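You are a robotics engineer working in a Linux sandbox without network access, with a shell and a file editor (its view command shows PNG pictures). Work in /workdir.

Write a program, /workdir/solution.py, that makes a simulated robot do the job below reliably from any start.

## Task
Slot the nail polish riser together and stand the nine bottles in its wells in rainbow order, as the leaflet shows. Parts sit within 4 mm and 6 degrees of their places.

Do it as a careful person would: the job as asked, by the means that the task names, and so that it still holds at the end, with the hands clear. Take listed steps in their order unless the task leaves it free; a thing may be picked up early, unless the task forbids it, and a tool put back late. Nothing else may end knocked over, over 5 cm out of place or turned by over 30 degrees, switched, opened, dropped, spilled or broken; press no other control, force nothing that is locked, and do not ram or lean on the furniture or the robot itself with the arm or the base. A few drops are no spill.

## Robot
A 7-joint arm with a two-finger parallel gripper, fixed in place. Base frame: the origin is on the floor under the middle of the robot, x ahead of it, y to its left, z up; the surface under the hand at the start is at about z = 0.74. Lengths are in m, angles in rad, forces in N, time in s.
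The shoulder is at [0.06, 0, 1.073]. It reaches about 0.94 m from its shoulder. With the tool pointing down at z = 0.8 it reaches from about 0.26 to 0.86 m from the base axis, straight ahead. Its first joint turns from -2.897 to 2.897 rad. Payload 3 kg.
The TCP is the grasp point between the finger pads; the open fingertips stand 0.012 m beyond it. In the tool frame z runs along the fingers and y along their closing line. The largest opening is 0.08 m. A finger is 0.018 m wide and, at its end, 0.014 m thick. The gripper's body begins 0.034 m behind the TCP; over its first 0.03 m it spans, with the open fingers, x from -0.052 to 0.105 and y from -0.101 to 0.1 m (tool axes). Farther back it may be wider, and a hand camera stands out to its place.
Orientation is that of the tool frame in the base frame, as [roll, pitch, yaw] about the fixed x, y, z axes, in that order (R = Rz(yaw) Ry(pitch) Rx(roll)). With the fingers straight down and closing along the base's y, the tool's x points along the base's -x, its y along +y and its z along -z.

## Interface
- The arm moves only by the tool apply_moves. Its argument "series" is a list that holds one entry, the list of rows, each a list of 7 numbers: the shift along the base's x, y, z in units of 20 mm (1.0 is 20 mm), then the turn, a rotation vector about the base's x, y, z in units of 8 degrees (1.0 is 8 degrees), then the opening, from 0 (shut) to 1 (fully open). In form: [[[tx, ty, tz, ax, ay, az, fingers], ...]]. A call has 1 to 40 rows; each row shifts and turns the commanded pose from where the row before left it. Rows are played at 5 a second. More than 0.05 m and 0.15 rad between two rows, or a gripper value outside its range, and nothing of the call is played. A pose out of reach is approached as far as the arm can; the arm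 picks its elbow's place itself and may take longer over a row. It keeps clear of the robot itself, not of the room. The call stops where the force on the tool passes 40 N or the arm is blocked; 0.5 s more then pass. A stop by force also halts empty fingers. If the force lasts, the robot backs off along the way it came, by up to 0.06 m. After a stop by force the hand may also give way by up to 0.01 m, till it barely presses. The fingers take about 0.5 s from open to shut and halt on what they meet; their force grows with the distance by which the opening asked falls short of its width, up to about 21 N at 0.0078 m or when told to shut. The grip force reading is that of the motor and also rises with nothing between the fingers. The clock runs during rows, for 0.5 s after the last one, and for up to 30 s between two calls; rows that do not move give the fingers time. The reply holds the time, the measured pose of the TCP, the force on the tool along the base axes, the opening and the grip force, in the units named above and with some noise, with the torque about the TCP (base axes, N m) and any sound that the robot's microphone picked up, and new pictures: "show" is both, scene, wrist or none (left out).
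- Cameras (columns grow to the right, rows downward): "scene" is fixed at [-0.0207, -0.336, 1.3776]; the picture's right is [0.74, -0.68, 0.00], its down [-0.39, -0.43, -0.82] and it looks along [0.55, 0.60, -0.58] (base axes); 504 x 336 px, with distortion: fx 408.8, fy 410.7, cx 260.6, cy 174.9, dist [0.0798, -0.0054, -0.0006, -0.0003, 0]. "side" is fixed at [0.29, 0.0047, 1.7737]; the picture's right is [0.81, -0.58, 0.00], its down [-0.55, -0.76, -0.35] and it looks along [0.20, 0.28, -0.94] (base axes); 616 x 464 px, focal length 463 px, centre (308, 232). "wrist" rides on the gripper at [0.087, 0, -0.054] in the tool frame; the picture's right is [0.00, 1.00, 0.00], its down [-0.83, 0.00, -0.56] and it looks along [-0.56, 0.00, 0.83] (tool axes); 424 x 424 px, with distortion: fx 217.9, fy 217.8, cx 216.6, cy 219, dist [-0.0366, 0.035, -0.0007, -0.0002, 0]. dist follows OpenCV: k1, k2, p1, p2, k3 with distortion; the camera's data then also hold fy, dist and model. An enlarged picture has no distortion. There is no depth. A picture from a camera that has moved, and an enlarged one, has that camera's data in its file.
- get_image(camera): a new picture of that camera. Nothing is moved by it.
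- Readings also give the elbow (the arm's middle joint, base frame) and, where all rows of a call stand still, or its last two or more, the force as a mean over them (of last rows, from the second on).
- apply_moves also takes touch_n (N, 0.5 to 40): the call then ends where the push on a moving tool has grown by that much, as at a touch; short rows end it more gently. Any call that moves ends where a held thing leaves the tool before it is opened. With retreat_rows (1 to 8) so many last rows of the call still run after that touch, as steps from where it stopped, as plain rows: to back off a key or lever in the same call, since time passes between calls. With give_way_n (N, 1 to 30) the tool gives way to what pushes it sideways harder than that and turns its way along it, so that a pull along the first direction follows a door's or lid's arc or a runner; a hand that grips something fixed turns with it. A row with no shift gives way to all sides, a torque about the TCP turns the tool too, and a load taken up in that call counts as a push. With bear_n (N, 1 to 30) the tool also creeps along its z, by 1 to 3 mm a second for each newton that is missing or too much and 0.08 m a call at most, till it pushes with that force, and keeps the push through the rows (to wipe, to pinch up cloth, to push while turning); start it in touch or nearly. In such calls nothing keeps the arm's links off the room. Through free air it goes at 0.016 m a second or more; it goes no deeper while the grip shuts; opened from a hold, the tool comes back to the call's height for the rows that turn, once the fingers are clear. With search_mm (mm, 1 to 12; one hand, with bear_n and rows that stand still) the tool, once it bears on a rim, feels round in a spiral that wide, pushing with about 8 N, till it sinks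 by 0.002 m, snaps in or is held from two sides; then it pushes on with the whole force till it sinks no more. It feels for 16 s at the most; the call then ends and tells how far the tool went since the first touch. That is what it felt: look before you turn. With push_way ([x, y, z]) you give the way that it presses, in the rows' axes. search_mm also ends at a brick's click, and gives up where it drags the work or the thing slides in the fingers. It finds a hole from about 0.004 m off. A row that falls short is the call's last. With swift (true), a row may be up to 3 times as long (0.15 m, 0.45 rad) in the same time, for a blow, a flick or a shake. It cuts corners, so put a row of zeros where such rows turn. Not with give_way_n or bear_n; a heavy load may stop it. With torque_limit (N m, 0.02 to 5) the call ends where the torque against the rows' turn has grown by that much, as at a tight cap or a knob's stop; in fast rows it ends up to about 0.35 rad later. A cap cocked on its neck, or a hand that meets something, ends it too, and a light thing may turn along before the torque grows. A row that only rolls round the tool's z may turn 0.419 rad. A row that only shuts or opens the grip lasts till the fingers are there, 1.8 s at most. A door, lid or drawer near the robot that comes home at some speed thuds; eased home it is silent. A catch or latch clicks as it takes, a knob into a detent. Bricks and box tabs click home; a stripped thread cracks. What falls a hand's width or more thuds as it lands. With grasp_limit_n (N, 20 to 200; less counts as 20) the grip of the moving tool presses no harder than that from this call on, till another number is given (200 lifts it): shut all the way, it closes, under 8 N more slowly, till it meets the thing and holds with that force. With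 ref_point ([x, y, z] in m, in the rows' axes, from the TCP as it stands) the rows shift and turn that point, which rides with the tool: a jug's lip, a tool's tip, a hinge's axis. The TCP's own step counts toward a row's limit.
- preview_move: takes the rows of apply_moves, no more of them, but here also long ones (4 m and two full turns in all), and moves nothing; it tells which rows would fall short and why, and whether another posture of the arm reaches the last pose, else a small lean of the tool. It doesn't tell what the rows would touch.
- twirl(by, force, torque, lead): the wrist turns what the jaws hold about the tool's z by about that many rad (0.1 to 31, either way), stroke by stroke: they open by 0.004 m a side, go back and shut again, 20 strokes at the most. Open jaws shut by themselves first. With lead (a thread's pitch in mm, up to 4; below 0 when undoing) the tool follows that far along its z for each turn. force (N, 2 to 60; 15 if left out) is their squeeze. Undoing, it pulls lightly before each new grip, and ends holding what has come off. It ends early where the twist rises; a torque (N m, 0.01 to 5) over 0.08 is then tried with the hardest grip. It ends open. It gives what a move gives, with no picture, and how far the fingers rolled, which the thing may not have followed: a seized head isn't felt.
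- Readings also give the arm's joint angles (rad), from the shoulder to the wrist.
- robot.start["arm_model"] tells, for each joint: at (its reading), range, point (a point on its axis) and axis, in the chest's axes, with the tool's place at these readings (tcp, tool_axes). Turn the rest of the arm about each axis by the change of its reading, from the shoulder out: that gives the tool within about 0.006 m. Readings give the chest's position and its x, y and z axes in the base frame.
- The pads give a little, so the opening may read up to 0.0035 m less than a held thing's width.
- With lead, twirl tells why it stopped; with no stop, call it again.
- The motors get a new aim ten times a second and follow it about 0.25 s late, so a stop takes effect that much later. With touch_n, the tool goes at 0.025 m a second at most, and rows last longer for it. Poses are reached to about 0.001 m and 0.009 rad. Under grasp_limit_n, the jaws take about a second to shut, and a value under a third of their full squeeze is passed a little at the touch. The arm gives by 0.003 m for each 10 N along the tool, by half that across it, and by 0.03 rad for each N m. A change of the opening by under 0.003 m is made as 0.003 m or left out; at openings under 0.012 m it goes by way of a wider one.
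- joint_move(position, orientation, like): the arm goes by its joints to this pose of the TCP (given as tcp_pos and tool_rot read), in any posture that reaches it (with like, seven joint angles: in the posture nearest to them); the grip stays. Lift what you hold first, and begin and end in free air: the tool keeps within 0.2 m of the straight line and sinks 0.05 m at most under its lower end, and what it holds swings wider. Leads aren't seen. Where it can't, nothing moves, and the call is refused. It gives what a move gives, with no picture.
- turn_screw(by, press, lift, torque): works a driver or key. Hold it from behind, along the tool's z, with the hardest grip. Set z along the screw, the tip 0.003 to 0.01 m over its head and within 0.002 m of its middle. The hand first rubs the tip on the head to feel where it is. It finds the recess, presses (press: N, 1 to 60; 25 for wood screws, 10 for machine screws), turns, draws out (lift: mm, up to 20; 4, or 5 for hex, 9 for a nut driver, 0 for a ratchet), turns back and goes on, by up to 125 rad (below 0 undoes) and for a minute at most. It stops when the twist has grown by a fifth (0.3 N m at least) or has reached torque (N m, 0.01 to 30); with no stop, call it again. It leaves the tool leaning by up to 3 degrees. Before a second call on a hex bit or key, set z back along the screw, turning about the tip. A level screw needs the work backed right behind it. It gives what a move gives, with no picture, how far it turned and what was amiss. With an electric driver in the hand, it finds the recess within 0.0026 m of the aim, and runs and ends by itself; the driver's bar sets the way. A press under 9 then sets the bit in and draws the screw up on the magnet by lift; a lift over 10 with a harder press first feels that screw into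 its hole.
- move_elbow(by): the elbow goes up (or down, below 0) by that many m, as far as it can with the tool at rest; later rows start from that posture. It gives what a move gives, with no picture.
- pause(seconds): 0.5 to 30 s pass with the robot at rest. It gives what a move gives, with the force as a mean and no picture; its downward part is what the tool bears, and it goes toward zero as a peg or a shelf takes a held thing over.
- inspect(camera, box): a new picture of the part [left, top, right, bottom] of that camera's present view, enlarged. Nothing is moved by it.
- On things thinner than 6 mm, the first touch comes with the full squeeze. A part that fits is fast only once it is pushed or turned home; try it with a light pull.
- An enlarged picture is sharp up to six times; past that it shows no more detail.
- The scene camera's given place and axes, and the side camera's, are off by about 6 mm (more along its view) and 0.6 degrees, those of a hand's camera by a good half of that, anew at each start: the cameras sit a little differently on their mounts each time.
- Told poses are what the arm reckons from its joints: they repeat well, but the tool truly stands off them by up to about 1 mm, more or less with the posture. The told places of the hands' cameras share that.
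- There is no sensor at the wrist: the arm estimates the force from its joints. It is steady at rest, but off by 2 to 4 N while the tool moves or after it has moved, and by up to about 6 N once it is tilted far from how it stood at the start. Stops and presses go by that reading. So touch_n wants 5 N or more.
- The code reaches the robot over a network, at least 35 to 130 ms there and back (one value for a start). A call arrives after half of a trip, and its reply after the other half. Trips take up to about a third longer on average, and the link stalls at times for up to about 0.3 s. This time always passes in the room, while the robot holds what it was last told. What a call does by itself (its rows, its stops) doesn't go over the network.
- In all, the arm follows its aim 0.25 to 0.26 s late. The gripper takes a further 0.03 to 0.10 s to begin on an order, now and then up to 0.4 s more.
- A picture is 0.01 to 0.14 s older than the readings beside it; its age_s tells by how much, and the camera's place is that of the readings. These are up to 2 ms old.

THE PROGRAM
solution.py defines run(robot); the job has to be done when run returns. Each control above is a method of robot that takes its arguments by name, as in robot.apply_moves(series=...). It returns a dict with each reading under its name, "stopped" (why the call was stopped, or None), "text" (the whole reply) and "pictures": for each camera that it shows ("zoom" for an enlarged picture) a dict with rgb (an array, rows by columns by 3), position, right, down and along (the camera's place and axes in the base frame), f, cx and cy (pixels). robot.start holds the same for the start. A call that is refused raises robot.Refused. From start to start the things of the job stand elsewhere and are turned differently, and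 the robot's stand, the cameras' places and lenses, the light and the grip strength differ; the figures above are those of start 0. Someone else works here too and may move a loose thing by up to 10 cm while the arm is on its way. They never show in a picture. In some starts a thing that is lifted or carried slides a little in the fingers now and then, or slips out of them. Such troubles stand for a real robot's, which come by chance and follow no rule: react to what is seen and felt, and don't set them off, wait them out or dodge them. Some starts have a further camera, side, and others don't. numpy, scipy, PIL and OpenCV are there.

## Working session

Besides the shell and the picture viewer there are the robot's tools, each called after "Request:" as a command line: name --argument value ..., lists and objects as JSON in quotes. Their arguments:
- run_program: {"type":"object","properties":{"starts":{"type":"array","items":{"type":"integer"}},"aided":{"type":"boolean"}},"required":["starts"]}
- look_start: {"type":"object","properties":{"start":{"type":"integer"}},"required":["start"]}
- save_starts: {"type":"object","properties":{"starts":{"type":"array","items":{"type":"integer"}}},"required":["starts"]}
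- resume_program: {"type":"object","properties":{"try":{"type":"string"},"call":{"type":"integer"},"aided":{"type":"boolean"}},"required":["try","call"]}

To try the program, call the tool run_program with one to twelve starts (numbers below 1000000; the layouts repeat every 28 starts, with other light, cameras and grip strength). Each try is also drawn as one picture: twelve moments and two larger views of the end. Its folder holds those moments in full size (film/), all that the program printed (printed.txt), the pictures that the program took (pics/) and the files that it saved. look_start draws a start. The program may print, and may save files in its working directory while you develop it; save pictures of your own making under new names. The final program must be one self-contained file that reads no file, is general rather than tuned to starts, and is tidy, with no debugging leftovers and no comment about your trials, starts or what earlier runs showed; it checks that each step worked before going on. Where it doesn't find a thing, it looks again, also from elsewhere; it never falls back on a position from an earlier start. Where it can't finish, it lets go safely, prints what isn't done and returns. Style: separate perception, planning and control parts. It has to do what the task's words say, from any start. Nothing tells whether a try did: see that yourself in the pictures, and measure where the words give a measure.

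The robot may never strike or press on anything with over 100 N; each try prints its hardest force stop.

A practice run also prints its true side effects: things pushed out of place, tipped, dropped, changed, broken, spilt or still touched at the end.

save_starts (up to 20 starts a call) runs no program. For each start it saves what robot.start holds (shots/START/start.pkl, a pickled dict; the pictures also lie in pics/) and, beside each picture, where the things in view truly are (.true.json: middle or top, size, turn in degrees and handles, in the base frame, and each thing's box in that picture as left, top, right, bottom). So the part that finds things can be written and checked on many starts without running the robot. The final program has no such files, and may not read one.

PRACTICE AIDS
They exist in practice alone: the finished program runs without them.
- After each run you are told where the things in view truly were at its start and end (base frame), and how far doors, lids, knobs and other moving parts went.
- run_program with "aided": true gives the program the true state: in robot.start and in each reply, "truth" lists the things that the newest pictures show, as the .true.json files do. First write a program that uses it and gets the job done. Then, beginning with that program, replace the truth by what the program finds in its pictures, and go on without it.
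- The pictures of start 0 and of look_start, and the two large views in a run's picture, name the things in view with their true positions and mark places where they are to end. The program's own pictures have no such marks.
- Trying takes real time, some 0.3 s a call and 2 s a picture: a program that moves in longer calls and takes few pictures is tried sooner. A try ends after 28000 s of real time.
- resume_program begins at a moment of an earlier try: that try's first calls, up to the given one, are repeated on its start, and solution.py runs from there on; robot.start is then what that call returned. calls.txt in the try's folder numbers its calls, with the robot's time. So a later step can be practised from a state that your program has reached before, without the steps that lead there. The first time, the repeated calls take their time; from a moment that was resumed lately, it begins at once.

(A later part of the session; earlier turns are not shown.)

Request:
run_program --starts '[24,27,10,19,0,1,2,5,6,7,9,12]' --aided true

```text
start 24: the program ran to its end; ended at 588 s after 209 calls; force stops 0; side effects: none; picture: runs/021_start24/film.png
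truly, at the start (base frame, m): riser base middle [0.474, 0.151, 0.755], turned 7.0 degrees; stepped side panel middle [0.567, -0.221, 0.803], turned -90.0 degrees; stepped side panel middle [0.567, -0.269, 0.803], turned -90.0 degrees; riser shelf middle [0.438, 0.444, 0.753], turned 119.0 degrees; riser shelf middle [0.588, 0.42, 0.756], turned -90.0 degrees; riser shelf middle [0.665, 0.42, 0.756], turned -90.0 degrees; polish bottle middle [0.528, -0.032, 0.787], turned -161.0 degrees; polish bottle middle [0.629, -0.156, 0.787], turned -90.0 degrees; polish bottle middle [0.396, 0.001, 0.779], turned 141.0 degrees; polish bottle middle [0.567, -0.156, 0.787], turned -90.0 degrees; polish bottle middle [0.615, -0.026, 0.787], turned -139.0 degrees; polish bottle middle [0.462, 0.0, 0.779], turned 31.0 degrees; polish bottle middle [0.429, -0.087, 0.779], turned 163.0 degrees; polish bottle middle [0.505, -0.156, 0.787], turned -90.0 degrees; polish bottle middle [0.629, -0.094, 0.787], turned -90.0 degrees; panel holder middle [0.577, -0.245, 0.756], turned -90.0 degrees
truly, at the end (base frame, m): riser base middle [0.446, 0.137, 0.754], turned -130.0 degrees; stepped side panel middle [0.479, 0.211, 0.814], turned 173.0 degrees; stepped side panel middle [0.374, 0.053, 0.799], turned -130.0 degrees; riser shelf middle [0.438, 0.444, 0.753], turned 119.0 degrees; riser shelf middle [0.588, 0.42, 0.756], turned -90.0 degrees; riser shelf middle [0.665, 0.42, 0.756], turned -90.0 degrees; polish bottle middle [0.528, -0.032, 0.787], turned -161.0 degrees; polish bottle middle [0.629, -0.156, 0.787], turned -90.0 degrees; polish bottle middle [0.38, -0.054, 0.755], turned 163.0 degrees; polish bottle middle [0.567, -0.156, 0.787], turned -90.0 degrees; polish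 bottle middle [0.615, -0.026, 0.787], turned -139.0 degrees; polish bottle middle [0.467, -0.076, 0.755], turned -4.0 degrees; polish bottle middle [0.429, -0.087, 0.779], turned 163.0 degrees; polish bottle middle [0.505, -0.156, 0.787], turned -90.0 degrees; polish bottle middle [0.629, -0.094, 0.787], turned -90.0 degrees; beige felt board middle [0.66, 0.14, 0.744], turned -90.0 degrees
Setback: the riser is no longer where it was
Stopped: it isn't getting any further. Not in place: left panel, right panel, bottom shelf, middle shelf, top shelf, red, orange, yellow, green, teal, blue, purple, pink, black.

start 27: the program ran to its end; ended at 257 s after 125 calls; force stops 0; side effects: none; picture: runs/021_start27/film.png
truly, at the start (base frame, m): riser base middle [0.274, 0.479, 0.756], turned -138.0 degrees; stepped side panel middle [0.582, 0.283, 0.803], turned -45.0 degrees; stepped side panel middle [0.615, 0.248, 0.803], turned -45.0 degrees; riser shelf middle [0.091, 0.699, 0.756], turned -45.0 degrees; riser shelf middle [0.146, 0.754, 0.756], turned -45.0 degrees; riser shelf middle [0.202, 0.83, 0.756], turned -61.0 degrees; polish bottle middle [0.292, 0.284, 0.779], turned -167.0 degrees; polish bottle middle [0.58, 0.372, 0.787], turned -45.0 degrees; polish bottle middle [0.499, 0.454, 0.787], turned 156.0 degrees; polish bottle middle [0.536, 0.329, 0.787], turned -45.0 degrees; polish bottle middle [0.512, 0.281, 0.787], turned 133.0 degrees; polish bottle middle [0.352, 0.334, 0.779], turned 119.0 degrees; polish bottle middle [0.496, 0.355, 0.787], turned 37.0 degrees; polish bottle middle [0.464, 0.403, 0.787], turned 63.0 degrees; polish bottle middle [0.536, 0.416, 0.787], turned -45.0 degrees; beige felt board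 middle [0.394, 0.605, 0.744], turned -45.0 degrees
truly, at the end (base frame, m): riser base middle [0.274, 0.479, 0.756], turned -138.0 degrees; stepped side panel middle [0.352, 0.549, 0.804], turned 42.0 degrees; stepped side panel middle [0.195, 0.409, 0.804], turned 42.0 degrees; riser shelf middle [0.273, 0.479, 0.816], turned -138.0 degrees; riser shelf middle [0.307, 0.442, 0.786], turned -138.0 degrees; riser shelf middle [0.241, 0.517, 0.846], turned 42.0 degrees; polish bottle middle [0.292, 0.284, 0.779], turned -167.0 degrees; polish bottle middle [0.242, 0.517, 0.883], turned -7.0 degrees; polish bottle middle [0.499, 0.454, 0.787], turned 156.0 degrees; polish bottle middle [0.536, 0.329, 0.787], turned -45.0 degrees; polish bottle middle [0.512, 0.281, 0.787], turned 133.0 degrees; polish bottle middle [0.352, 0.334, 0.779], turned 119.0 degrees; polish bottle middle [0.496, 0.355, 0.787], turned 37.0 degrees; polish bottle middle [0.464, 0.403, 0.787], turned 63.0 degrees; polish bottle middle [0.536, 0.416, 0.787], turned -45.0 degrees; beige felt board middle [0.394, 0.605, 0.744], turned -45.0 degrees
Stopped: dev end. Not in place: red, yellow, green, teal, blue, purple, pink, black.

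start 10: the program ran to its end; ended at 248 s after 124 calls; force stops 0; side effects: none; picture: runs/021_start10/film.png
truly, at the start (base frame, m): riser base middle [0.491, 0.144, 0.756], turned 145.0 degrees; stepped side panel middle [0.567, -0.221, 0.803], turned -90.0 degrees; stepped side panel middle [0.567, -0.269, 0.803], turned -90.0 degrees; riser shelf middle [0.418, 0.342, 0.753], turned -1.0 degrees; riser shelf middle [0.588, 0.42, 0.756], turned -90.0 degrees; riser shelf middle [0.704, 0.335, 0.756], turned -88.0 degrees; polish bottle middle [0.433, -0.044, 0.779], turned 36.0 degrees; polish bottle middle [0.629, -0.156, 0.787], turned -90.0 degrees; polish bottle middle [0.505, -0.032, 0.787], turned -90.0 degrees; polish bottle middle [0.499, -0.145, 0.787], turned -164.0 degrees; polish bottle middle [0.629, -0.032, 0.787], turned -90.0 degrees; polish bottle middle [0.518, -0.089, 0.787], turned -103.0 degrees; polish bottle middle [0.567, -0.032, 0.787], turned -90.0 degrees; polish bottle middle [0.442, -0.134, 0.779], turned -130.0 degrees; polish bottle middle [0.6, -0.101, 0.787], turned -86.0 degrees
truly, at the end (base frame, m): riser base middle [0.491, 0.144, 0.756], turned 145.0 degrees; stepped side panel middle [0.577, 0.084, 0.804], turned -35.0 degrees; stepped side panel middle [0.406, 0.205, 0.804], turned -35.0 degrees; riser shelf middle [0.521, 0.186, 0.846], turned -35.0 degrees; riser shelf middle [0.491, 0.144, 0.816], turned 145.0 degrees; riser shelf middle [0.462, 0.104, 0.786], turned 145.0 degrees; polish bottle middle [0.433, -0.044, 0.779], turned 36.0 degrees; polish bottle middle [0.521, 0.186, 0.883], turned -112.0 degrees; polish bottle middle [0.505, -0.032, 0.787], turned -90.0 degrees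; polish bottle middle [0.499, -0.145, 0.787], turned -164.0 degrees; polish bottle middle [0.629, -0.032, 0.787], turned -90.0 degrees; polish bottle middle [0.518, -0.089, 0.787], turned -103.0 degrees; polish bottle middle [0.567, -0.032, 0.787], turned -90.0 degrees; polish bottle middle [0.442, -0.134, 0.779], turned -130.0 degrees; polish bottle middle [0.6, -0.101, 0.787], turned -86.0 degrees; beige felt board middle [0.66, 0.14, 0.744], turned -90.0 degrees
Stopped: dev end. Not in place: red, yellow, green, teal, blue, purple, pink, black.

start 19: the program ran to its end; ended at 289 s after 132 calls; force stops 0; side effects: none; picture: runs/021_start19/film.png
truly, at the start (base frame, m): riser base middle [0.554, 0.305, 0.756], turned 24.0 degrees; stepped side panel middle [0.617, -0.071, 0.803], turned -90.0 degrees; stepped side panel middle [0.617, -0.119, 0.803], turned -90.0 degrees; riser shelf middle [0.503, 0.575, 0.753], turned -71.0 degrees; riser shelf middle [0.638, 0.57, 0.756], turned -90.0 degrees; riser shelf middle [0.715, 0.57, 0.756], turned -90.0 degrees; polish bottle middle [0.623, 0.07, 0.787], turned 174.0 degrees; polish bottle middle [0.46, 0.092, 0.779], turned -70.0 degrees; polish bottle middle [0.555, 0.118, 0.787], turned -90.0 degrees; polish bottle middle [0.549, -0.019, 0.787], turned -42.0 degrees; polish bottle middle [0.546, 0.04, 0.787], turned -10.0 degrees; polish bottle middle [0.673, 0.002, 0.787], turned -71.0 degrees; polish bottle middle [0.623, 0.141, 0.787], turned -65.0 degrees; polish bottle middle [0.385, 0.096, 0.779], turned 51.0 degrees; polish bottle middle [0.679, 0.056, 0.787], turned -90.0 degrees
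truly, at the end (base frame, m): riser base middle [0.554, 0.305, 0.756], turned 24.0 degrees; stepped side panel middle [0.65, 0.348, 0.804], turned 24.0 degrees; stepped side panel middle [0.459, 0.262, 0.804], turned 24.0 degrees; riser shelf middle [0.575, 0.259, 0.786], turned -156.0 degrees; riser shelf middle [0.555, 0.305, 0.816], turned -156.0 degrees; riser shelf middle [0.534, 0.351, 0.846], turned 24.0 degrees; polish bottle middle [0.623, 0.07, 0.787], turned 174.0 degrees; polish bottle middle [0.535, 0.35, 0.883], turned -57.0 degrees; polish bottle middle [0.555, 0.118, 0.787], turned -90.0 degrees; polish bottle middle [0.549, -0.019, 0.787], turned -42.0 degrees; polish bottle middle [0.546, 0.04, 0.787], turned -10.0 degrees; polish bottle middle [0.673, 0.002, 0.787], turned -71.0 degrees; polish bottle middle [0.623, 0.141, 0.787], turned -65.0 degrees; polish bottle middle [0.385, 0.096, 0.779], turned 51.0 degrees; polish bottle middle [0.679, 0.056, 0.787], turned -90.0 degrees; beige felt board middle [0.71, 0.29, 0.744], turned -90.0 degrees
Setback: shelf 3 is no longer where it was
Stopped: dev end. Not in place: red, yellow, green, teal, blue, purple, pink, black.

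start 0: the program ran to its end; ended at 155 s after 64 calls; force stops 0; side effects: none; picture: runs/021_start0/film.png
truly, at the start (base frame, m): riser base middle [0.606, 0.251, 0.756], turned 173.0 degrees; stepped side panel middle [0.567, -0.121, 0.803], turned -90.0 degrees; stepped side panel middle [0.567, -0.169, 0.803], turned -90.0 degrees; riser shelf middle [0.444, 0.522, 0.754], turned -46.0 degrees; riser shelf middle [0.588, 0.52, 0.756], turned -90.0 degrees; riser shelf middle [0.693, 0.495, 0.756], turned -83.0 degrees; polish bottle middle [0.582, 0.012, 0.787], turned -7.0 degrees; polish bottle middle [0.618, -0.065, 0.787], turned 116.0 degrees; polish bottle middle [0.518, 0.016, 0.787], turned -48.0 degrees; polish bottle middle [0.643, 0.064, 0.787], turned 34.0 degrees; polish bottle middle [0.363, 0.127, 0.779], turned 13.0 degrees; polish bottle middle [0.405, -0.026, 0.779], turned 70.0 degrees; polish bottle middle [0.521, -0.073, 0.787], turned 105.0 degrees; polish bottle middle [0.392, 0.037, 0.779], turned 112.0 degrees; polish bottle middle [0.629, 0.006, 0.787], turned -90.0 degrees; beige felt board middle [0.66, 0.24, 0.744], turned -90.0 degrees
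truly, at the end (base frame, m): riser base middle [0.606, 0.251, 0.756], turned 173.0 degrees; stepped side panel middle [0.502, 0.264, 0.804], turned -7.0 degrees; stepped side panel middle [0.71, 0.238, 0.804], turned -7.0 degrees; riser shelf middle [0.444, 0.522, 0.754], turned -46.0 degrees; riser shelf middle [0.588, 0.52, 0.756], turned -90.0 degrees; riser shelf middle [0.693, 0.495, 0.756], turned -83.0 degrees; polish bottle middle [0.582, 0.012, 0.787], turned -7.0 degrees; polish bottle middle [0.618, -0.065, 0.787], turned 116.0 degrees; polish bottle middle [0.518, 0.016, 0.787], turned -48.0 degrees; polish bottle middle [0.643, 0.064, 0.787], turned 34.0 degrees; polish bottle middle [0.363, 0.127, 0.779], turned 13.0 degrees; polish bottle middle [0.405, -0.026, 0.779], turned 70.0 degrees; polish bottle middle [0.521, -0.073, 0.787], turned 105.0 degrees; polish bottle middle [0.392, 0.037, 0.779], turned 112.0 degrees; polish bottle middle [0.629, 0.006, 0.787], turned -90.0 degrees; beige felt board middle [0.66, 0.24, 0.744], turned -90.0 degrees
Setback: injected: the held thing left the tool
Stopped: dev end. Not in place: bottom shelf, middle shelf, top shelf, red, orange, yellow, green, teal, blue, purple, pink, black.

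start 1: the program ran to its end; ended at 238 s after 89 calls; force stops 0; side effects: none; picture: runs/021_start1/film.png
truly, at the start (base frame, m): riser base middle [0.645, 0.214, 0.756], turned 178.0 degrees; stepped side panel middle [0.617, -0.171, 0.803], turned -90.0 degrees; stepped side panel middle [0.617, -0.219, 0.803], turned -90.0 degrees; riser shelf middle [0.478, 0.421, 0.753], turned -20.0 degrees; riser shelf middle [0.638, 0.47, 0.756], turned -90.0 degrees; riser shelf middle [0.715, 0.47, 0.756], turned -90.0 degrees; polish bottle middle [0.463, -0.003, 0.779], turned 178.0 degrees; polish bottle middle [0.608, -0.119, 0.787], turned -58.0 degrees; polish bottle middle [0.682, 0.025, 0.787], turned -164.0 degrees; polish bottle middle [0.381, -0.011, 0.779], turned -2.0 degrees; polish bottle middle [0.417, 0.076, 0.779], turned 13.0 degrees; polish bottle middle [0.617, -0.042, 0.787], turned -45.0 degrees; polish bottle middle [0.658, 0.092, 0.787], turned 92.0 degrees; polish bottle middle [0.683, -0.032, 0.787], turned 21.0 degrees; polish bottle middle [0.558, 0.028, 0.787], turned -26.0 degrees; beige felt board middle [0.71, 0.19, 0.744], turned -90.0 degrees
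truly, at the end (base frame, m): riser base middle [0.645, 0.214, 0.756], turned 178.0 degrees; stepped side panel middle [0.75, 0.211, 0.804], turned -2.0 degrees; stepped side panel middle [0.54, 0.218, 0.804], turned -2.0 degrees; riser shelf middle [0.478, 0.421, 0.753], turned -20.0 degrees; riser shelf middle [0.638, 0.47, 0.756], turned -90.0 degrees; riser shelf middle [0.715, 0.47, 0.756], turned -90.0 degrees; polish bottle middle [0.463, -0.003, 0.779], turned 178.0 degrees; polish bottle middle [0.608, -0.119, 0.787], turned -58.0 degrees; polish bottle middle [0.682, 0.025, 0.787], turned -164.0 degrees; polish bottle middle [0.381, -0.011, 0.779], turned -2.0 degrees; polish bottle middle [0.417, 0.076, 0.779], turned 13.0 degrees; polish bottle middle [0.617, -0.042, 0.787], turned -45.0 degrees; polish bottle middle [0.658, 0.092, 0.787], turned 92.0 degrees; polish bottle middle [0.683, -0.032, 0.787], turned 21.0 degrees; polish bottle middle [0.558, 0.028, 0.787], turned -26.0 degrees; beige felt board middle [0.71, 0.19, 0.744], turned -90.0 degrees
Setback: injected: the held thing left the tool
Stopped: dev end. Not in place: bottom shelf, middle shelf, top shelf, red, orange, yellow, green, teal, blue, purple, pink, black.

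start 2: the program ran to its end; ended at 199 s after 72 calls; force stops 0; side effects: none; picture: runs/021_start2/film.png
truly, at the start (base frame, m): riser base middle [0.622, 0.306, 0.756], turned -167.0 degrees; stepped side panel middle [0.567, -0.071, 0.803], turned -90.0 degrees; stepped side panel middle [0.567, -0.119, 0.803], turned -90.0 degrees; riser shelf middle [0.447, 0.565, 0.754], turned 125.0 degrees; riser shelf middle [0.588, 0.57, 0.756], turned -90.0 degrees; riser shelf middle [0.665, 0.57, 0.756], turned -90.0 degrees; polish bottle middle [0.34, 0.11, 0.779], turned 138.0 degrees; polish bottle middle [0.632, 0.024, 0.787], turned -123.0 degrees; polish bottle middle [0.505, 0.118, 0.787], turned -90.0 degrees; polish bottle middle [0.567, -0.006, 0.787], turned -90.0 degrees; polish bottle middle [0.629, 0.118, 0.787], turned -90.0 degrees; polish bottle middle [0.409, 0.066, 0.779], turned -70.0 degrees; polish bottle middle [0.556, 0.103, 0.787], turned 175.0 degrees; polish bottle middle [0.51, -0.02, 0.787], turned -99.0 degrees; polish bottle middle [0.431, 0.125, 0.779], turned 65.0 degrees; panel holder middle [0.577, -0.095, 0.756], turned -90.0 degrees
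truly, at the end (base frame, m): riser base middle [0.622, 0.306, 0.756], turned -167.0 degrees; stepped side panel middle [0.724, 0.33, 0.804], turned 13.0 degrees; stepped side panel middle [0.52, 0.282, 0.804], turned 13.0 degrees; riser shelf middle [0.447, 0.565, 0.754], turned 125.0 degrees; riser shelf middle [0.588, 0.57, 0.756], turned -90.0 degrees; riser shelf middle [0.665, 0.57, 0.756], turned -90.0 degrees; polish bottle middle [0.34, 0.11, 0.779], turned 138.0 degrees; polish bottle middle [0.632, 0.024, 0.787], turned -123.0 degrees; polish bottle middle [0.505, 0.118, 0.787], turned -90.0 degrees; polish bottle middle [0.567, -0.006, 0.787], turned -90.0 degrees; polish bottle middle [0.629, 0.118, 0.787], turned -90.0 degrees; polish bottle middle [0.409, 0.066, 0.779], turned -70.0 degrees; polish bottle middle [0.556, 0.103, 0.787], turned 175.0 degrees; polish bottle middle [0.51, -0.02, 0.787], turned -99.0 degrees; polish bottle middle [0.431, 0.125, 0.779], turned 65.0 degrees; beige felt board middle [0.66, 0.29, 0.744], turned -90.0 degrees
Setback: injected: the held thing left the tool
Stopped: dev end. Not in place: bottom shelf, middle shelf, top shelf, red, orange, yellow, green, teal, blue, purple, pink, black.

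start 5: the program ran to its end; ended at 194 s after 77 calls; force stops 0; side effects: none; picture: runs/021_start5/film.png
truly, at the start (base frame, m): riser base middle [0.536, 0.274, 0.756], turned 175.0 degrees; stepped side panel middle [0.567, -0.121, 0.803], turned -90.0 degrees; stepped side panel middle [0.567, -0.169, 0.803], turned -90.0 degrees; riser shelf middle [0.445, 0.53, 0.753], turned -123.0 degrees; riser shelf middle [0.588, 0.52, 0.756], turned -90.0 degrees; riser shelf middle [0.665, 0.52, 0.756], turned -90.0 degrees; polish bottle middle [0.573, 0.055, 0.787], turned -96.0 degrees; polish bottle middle [0.629, -0.056, 0.787], turned -90.0 degrees; polish bottle middle [0.467, 0.124, 0.779], turned -177.0 degrees; polish bottle middle [0.506, -0.032, 0.787], turned 118.0 degrees; polish bottle middle [0.629, 0.068, 0.787], turned -90.0 degrees; polish bottle middle [0.401, 0.131, 0.779], turned 37.0 degrees; polish bottle middle [0.343, 0.081, 0.779], turned 26.0 degrees; polish bottle middle [0.426, 0.019, 0.779], turned 121.0 degrees; polish bottle middle [0.629, 0.006, 0.787], turned -90.0 degrees; beige felt board middle [0.66, 0.24, 0.744], turned -90.0 degrees
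truly, at the end (base frame, m): riser base middle [0.536, 0.274, 0.756], turned 175.0 degrees; stepped side panel middle [0.64, 0.264, 0.804], turned -5.0 degrees; stepped side panel middle [0.431, 0.283, 0.804], turned -5.0 degrees; riser shelf middle [0.445, 0.53, 0.753], turned -123.0 degrees; riser shelf middle [0.588, 0.52, 0.756], turned -90.0 degrees; riser shelf middle [0.665, 0.52, 0.756], turned -90.0 degrees; polish bottle middle [0.573, 0.055, 0.787], turned -96.0 degrees; polish bottle middle [0.629, -0.056, 0.787], turned -90.0 degrees; polish bottle middle [0.467, 0.124, 0.779], turned -177.0 degrees; polish bottle middle [0.506, -0.032, 0.787], turned 118.0 degrees; polish bottle middle [0.629, 0.068, 0.787], turned -90.0 degrees; polish bottle middle [0.401, 0.131, 0.779], turned 37.0 degrees; polish bottle middle [0.343, 0.081, 0.779], turned 26.0 degrees; polish bottle middle [0.426, 0.019, 0.779], turned 121.0 degrees; polish bottle middle [0.629, 0.006, 0.787], turned -90.0 degrees; beige felt board middle [0.66, 0.24, 0.744], turned -90.0 degrees
Setback: injected: the held thing left the tool
Stopped: dev end. Not in place: bottom shelf, middle shelf, top shelf, red, orange, yellow, green, teal, blue, purple, pink, black.

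start 6: the program ran to its end; ended at 756 s after 230 calls; force stops 0; side effects: none; picture: runs/021_start6/film.png
truly, at the start (base frame, m): riser base middle [0.577, 0.29, 0.756], turned -90.0 degrees; stepped side panel middle [0.567, -0.071, 0.803], turned -90.0 degrees; stepped side panel middle [0.567, -0.119, 0.803], turned -90.0 degrees; riser shelf middle [0.422, 0.49, 0.753], turned -161.0 degrees; riser shelf middle [0.588, 0.57, 0.756], turned -90.0 degrees; riser shelf middle [0.714, 0.547, 0.756], turned 96.0 degrees; polish bottle middle [0.381, 0.016, 0.779], turned 26.0 degrees; polish bottle middle [0.621, 0.025, 0.787], turned -89.0 degrees; polish bottle middle [0.499, 0.07, 0.787], turned -177.0 degrees; polish bottle middle [0.426, 0.084, 0.779], turned -52.0 degrees; polish bottle middle [0.629, 0.118, 0.787], turned -90.0 degrees; polish bottle middle [0.503, 0.015, 0.787], turned -19.0 degrees; polish bottle middle [0.567, 0.118, 0.787], turned -90.0 degrees; polish bottle middle [0.371, 0.168, 0.779], turned -95.0 degrees; polish bottle middle [0.554, 0.069, 0.787], turned -162.0 degrees; beige felt board middle [0.66, 0.29, 0.744], turned -90.0 degrees
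truly, at the end (base frame, m): riser base middle [0.577, 0.29, 0.756], turned -90.0 degrees; stepped side panel middle [0.577, 0.395, 0.804], turned -90.0 degrees; stepped side panel middle [0.68, 0.139, 0.777], turned -53.0 degrees; riser shelf middle [0.422, 0.49, 0.753], turned -161.0 degrees; riser shelf middle [0.588, 0.57, 0.756], turned -90.0 degrees; riser shelf middle [0.714, 0.547, 0.756], turned 96.0 degrees; polish bottle middle [0.381, 0.016, 0.779], turned 26.0 degrees; polish bottle middle [0.621, 0.025, 0.787], turned -89.0 degrees; polish bottle middle [0.499, 0.07, 0.787], turned -177.0 degrees; polish bottle middle [0.426, 0.084, 0.779], turned -52.0 degrees; polish bottle middle [0.629, 0.158, 0.771], turned -55.0 degrees; polish bottle middle [0.503, 0.015, 0.787], turned -19.0 degrees; polish bottle middle [0.567, 0.118, 0.787], turned -90.0 degrees; polish bottle middle [0.371, 0.168, 0.779], turned -95.0 degrees; polish bottle middle [0.554, 0.069, 0.787], turned -162.0 degrees; beige felt board middle [0.66, 0.29, 0.744], turned -90.0 degrees
Setback: injected: the held thing left the tool
Setback: stopped in row 8: the force on the tool changed by as much as was asked; the commanded pose now lies on the row's line, as far along as the tool got
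Setback: the next part can't be seen or can't be got at
Setback: the next part can't be seen or can't be got at
Stopped: it isn't getting any further. Not in place: right panel, bottom shelf, middle shelf, top shelf, red, orange, yellow, green, teal, blue, purple, pink, black.

start 7: the program ran to its end; ended at 304 s after 139 calls; force stops 0; side effects: none; picture: runs/021_start7/film.png
truly, at the start (base frame, m): riser base middle [0.592, 0.26, 0.756], turned 18.0 degrees; stepped side panel middle [0.567, -0.121, 0.803], turned -90.0 degrees; stepped side panel middle [0.567, -0.169, 0.803], turned -90.0 degrees; riser shelf middle [0.511, 0.52, 0.756], turned -90.0 degrees; riser shelf middle [0.604, 0.521, 0.756], turned 90.0 degrees; riser shelf middle [0.68, 0.561, 0.756], turned 85.0 degrees; polish bottle middle [0.567, 0.006, 0.787], turned -90.0 degrees; polish bottle middle [0.629, -0.056, 0.787], turned -90.0 degrees; polish bottle middle [0.556, -0.059, 0.787], turned -19.0 degrees; polish bottle middle [0.415, 0.103, 0.779], turned -91.0 degrees; polish bottle middle [0.594, 0.062, 0.787], turned -25.0 degrees; polish bottle middle [0.505, 0.006, 0.787], turned -90.0 degrees; polish bottle middle [0.418, 0.038, 0.779], turned -30.0 degrees; polish bottle middle [0.535, 0.075, 0.787], turned -109.0 degrees; polish bottle middle [0.629, 0.006, 0.787], turned -90.0 degrees; beige felt board middle [0.66, 0.24, 0.744], turned -90.0 degrees
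truly, at the end (base frame, m): riser base middle [0.592, 0.26, 0.756], turned 18.0 degrees; stepped side panel middle [0.492, 0.228, 0.804], turned 18.0 degrees; stepped side panel middle [0.692, 0.291, 0.804], turned 18.0 degrees; riser shelf middle [0.608, 0.213, 0.786], turned -162.0 degrees; riser shelf middle [0.593, 0.26, 0.816], turned 17.0 degrees; riser shelf middle [0.578, 0.307, 0.846], turned 17.0 degrees; polish bottle middle [0.567, 0.006, 0.787], turned -90.0 degrees; polish bottle middle [0.629, -0.056, 0.787], turned -90.0 degrees; polish bottle middle [0.556, -0.059, 0.787], turned -19.0 degrees; polish bottle middle [0.415, 0.103, 0.779], turned -91.0 degrees; polish bottle middle [0.594, 0.062, 0.787], turned -25.0 degrees; polish bottle middle [0.505, 0.006, 0.787], turned -90.0 degrees; polish bottle middle [0.418, 0.038, 0.779], turned -30.0 degrees; polish bottle middle [0.535, 0.075, 0.787], turned -109.0 degrees; polish bottle middle [0.629, 0.006, 0.787], turned -90.0 degrees; beige felt board middle [0.66, 0.24, 0.744], turned -90.0 degrees
Setback: injected: the held thing left the tool
Setback: injected: the held thing left the tool
Stopped: dev end. Not in place: red, orange, yellow, green, teal, blue, purple, pink, black.

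start 9: the program ran to its end; ended at 298 s after 139 calls; force stops 0; side effects: none; picture: runs/021_start9/film.png
truly, at the start (base frame, m): riser base middle [0.309, 0.578, 0.756], turned -45.0 degrees; stepped side panel middle [0.557, 0.316, 0.803], turned -45.0 degrees; stepped side panel middle [0.591, 0.282, 0.803], turned -45.0 degrees; riser shelf middle [0.064, 0.729, 0.756], turned -45.0 degrees; riser shelf middle [0.004, 0.599, 0.748], turned 103.0 degrees; riser shelf middle [0.193, 0.832, 0.756], turned 111.0 degrees; polish bottle middle [0.421, 0.376, 0.787], turned -69.0 degrees; polish bottle middle [0.506, 0.443, 0.787], turned -51.0 degrees; polish bottle middle [0.384, 0.427, 0.787], turned -132.0 degrees; polish bottle middle [0.563, 0.405, 0.787], turned -148.0 degrees; polish bottle middle [0.474, 0.484, 0.787], turned 36.0 degrees; polish bottle middle [0.33, 0.256, 0.779], turned 146.0 degrees; polish bottle middle [0.275, 0.364, 0.779], turned -89.0 degrees; polish bottle middle [0.467, 0.318, 0.787], turned -45.0 degrees; polish bottle middle [0.363, 0.331, 0.779], turned -12.0 degrees; beige felt board middle [0.367, 0.637, 0.744], turned -45.0 degrees
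truly, at the end (base frame, m): riser base middle [0.309, 0.578, 0.756], turned -45.0 degrees; stepped side panel middle [0.235, 0.653, 0.804], turned -45.0 degrees; stepped side panel middle [0.383, 0.504, 0.804], turned -45.0 degrees; riser shelf middle [0.274, 0.543, 0.786], turned -45.0 degrees; riser shelf middle [0.309, 0.579, 0.816], turned 135.0 degrees; riser shelf middle [0.344, 0.614, 0.846], turned 135.0 degrees; polish bottle middle [0.421, 0.376, 0.787], turned -69.0 degrees; polish bottle middle [0.506, 0.443, 0.787], turned -51.0 degrees; polish bottle middle [0.384, 0.427, 0.787], turned -132.0 degrees; polish bottle middle [0.563, 0.405, 0.787], turned -148.0 degrees; polish bottle middle [0.474, 0.484, 0.787], turned 36.0 degrees; polish bottle middle [0.33, 0.256, 0.779], turned 146.0 degrees; polish bottle middle [0.275, 0.364, 0.779], turned -89.0 degrees; polish bottle middle [0.467, 0.318, 0.787], turned -45.0 degrees; polish bottle middle [0.363, 0.331, 0.779], turned -12.0 degrees; beige felt board middle [0.367, 0.637, 0.744], turned -45.0 degrees
Setback: injected: the held thing left the tool
Setback: injected: the held thing left the tool
Stopped: dev end. Not in place: red, orange, yellow, green, teal, blue, purple, pink, black.

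start 12: the program ran to its end; ended at 411 s after 194 calls; force stops 0; side effects: none; picture: runs/021_start12/film.png
truly, at the start (base frame, m): riser base middle [0.309, 0.578, 0.756], turned -45.0 degrees; stepped side panel middle [0.557, 0.315, 0.803], turned -45.0 degrees; stepped side panel middle [0.591, 0.281, 0.803], turned -45.0 degrees; riser shelf middle [0.008, 0.661, 0.752], turned 159.0 degrees; riser shelf middle [0.119, 0.783, 0.756], turned -45.0 degrees; riser shelf middle [0.173, 0.838, 0.756], turned -45.0 degrees; polish bottle middle [0.467, 0.405, 0.787], turned -45.0 degrees; polish bottle middle [0.555, 0.405, 0.787], turned -45.0 degrees; polish bottle middle [0.38, 0.405, 0.787], turned -45.0 degrees; polish bottle middle [0.505, 0.352, 0.787], turned -85.0 degrees; polish bottle middle [0.499, 0.474, 0.787], turned 115.0 degrees; polish bottle middle [0.275, 0.294, 0.779], turned -121.0 degrees; polish bottle middle [0.441, 0.453, 0.787], turned 29.0 degrees; polish bottle middle [0.402, 0.362, 0.787], turned -53.0 degrees; polish bottle middle [0.247, 0.35, 0.779], turned 127.0 degrees
truly, at the end (base frame, m): riser base middle [0.309, 0.578, 0.756], turned -45.0 degrees; stepped side panel middle [0.235, 0.652, 0.804], turned -45.0 degrees; stepped side panel middle [0.384, 0.504, 0.804], turned -45.0 degrees; riser shelf middle [0.275, 0.542, 0.786], turned 135.0 degrees; riser shelf middle [0.31, 0.578, 0.816], turned -45.0 degrees; riser shelf middle [0.346, 0.613, 0.846], turned 135.0 degrees; polish bottle middle [0.304, 0.655, 0.883], turned -146.0 degrees; polish bottle middle [0.346, 0.613, 0.883], turned -95.0 degrees; polish bottle middle [0.389, 0.571, 0.883], turned -153.0 degrees; polish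 bottle middle [0.505, 0.352, 0.787], turned -85.0 degrees; polish bottle middle [0.499, 0.474, 0.787], turned 115.0 degrees; polish bottle middle [0.275, 0.294, 0.779], turned -121.0 degrees; polish bottle middle [0.441, 0.453, 0.787], turned 29.0 degrees; polish bottle middle [0.402, 0.362, 0.787], turned -53.0 degrees; polish bottle middle [0.247, 0.35, 0.779], turned 127.0 degrees; beige felt board middle [0.368, 0.636, 0.744], turned -45.0 degrees
Setback: the riser is no longer where it was
Setback: the riser is no longer where it was
Setback: the riser is no longer where it was
Stopped: dev end. Not in place: green, teal, blue, purple, pink, black.
```

```bash
cd /workdir; ls; wc -l src/*.py; ls runs | tail -15; cat runs/021_start24/printed.txt | tail -30; echo; cat runs/021_start6/printed.txt | tail -30
```

```text
dev
pics
runs
shots
solution.py
src
start0
   389 src/10_geometry.py
   120 src/20_views.py
   198 src/25_fit.py
   237 src/30_find.py
   254 src/35_world.py
    53 src/40_reach.py
   380 src/45_plan.py
    72 src/60_control.py
   383 src/70_job.py
  2086 total
020_start51
020_start52
020_start55
021_start0
021_start1
021_start10
021_start12
021_start19
021_start2
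021_start24
021_start27
021_start5
021_start6
021_start7
021_start9
Setback: the riser is no longer where it was
Stopped: it isn't getting any further. Not in place: left panel, right panel, bottom shelf, middle shelf, top shelf, red, orange, yellow, green, teal, blue, purple, pink, black.

Setback: injected: the held thing left the tool
Setback: stopped in row 8: the force on the tool changed by as much as was asked; the commanded pose now lies on the row's line, as far along as the tool got
Setback: the next part can't be seen or can't be got at
Setback: the next part can't be seen or can't be got at
Stopped: it isn't getting any further. Not in place: right panel, bottom shelf, middle shelf, top shelf, red, orange, yellow, green, teal, blue, purple, pink, black.
```

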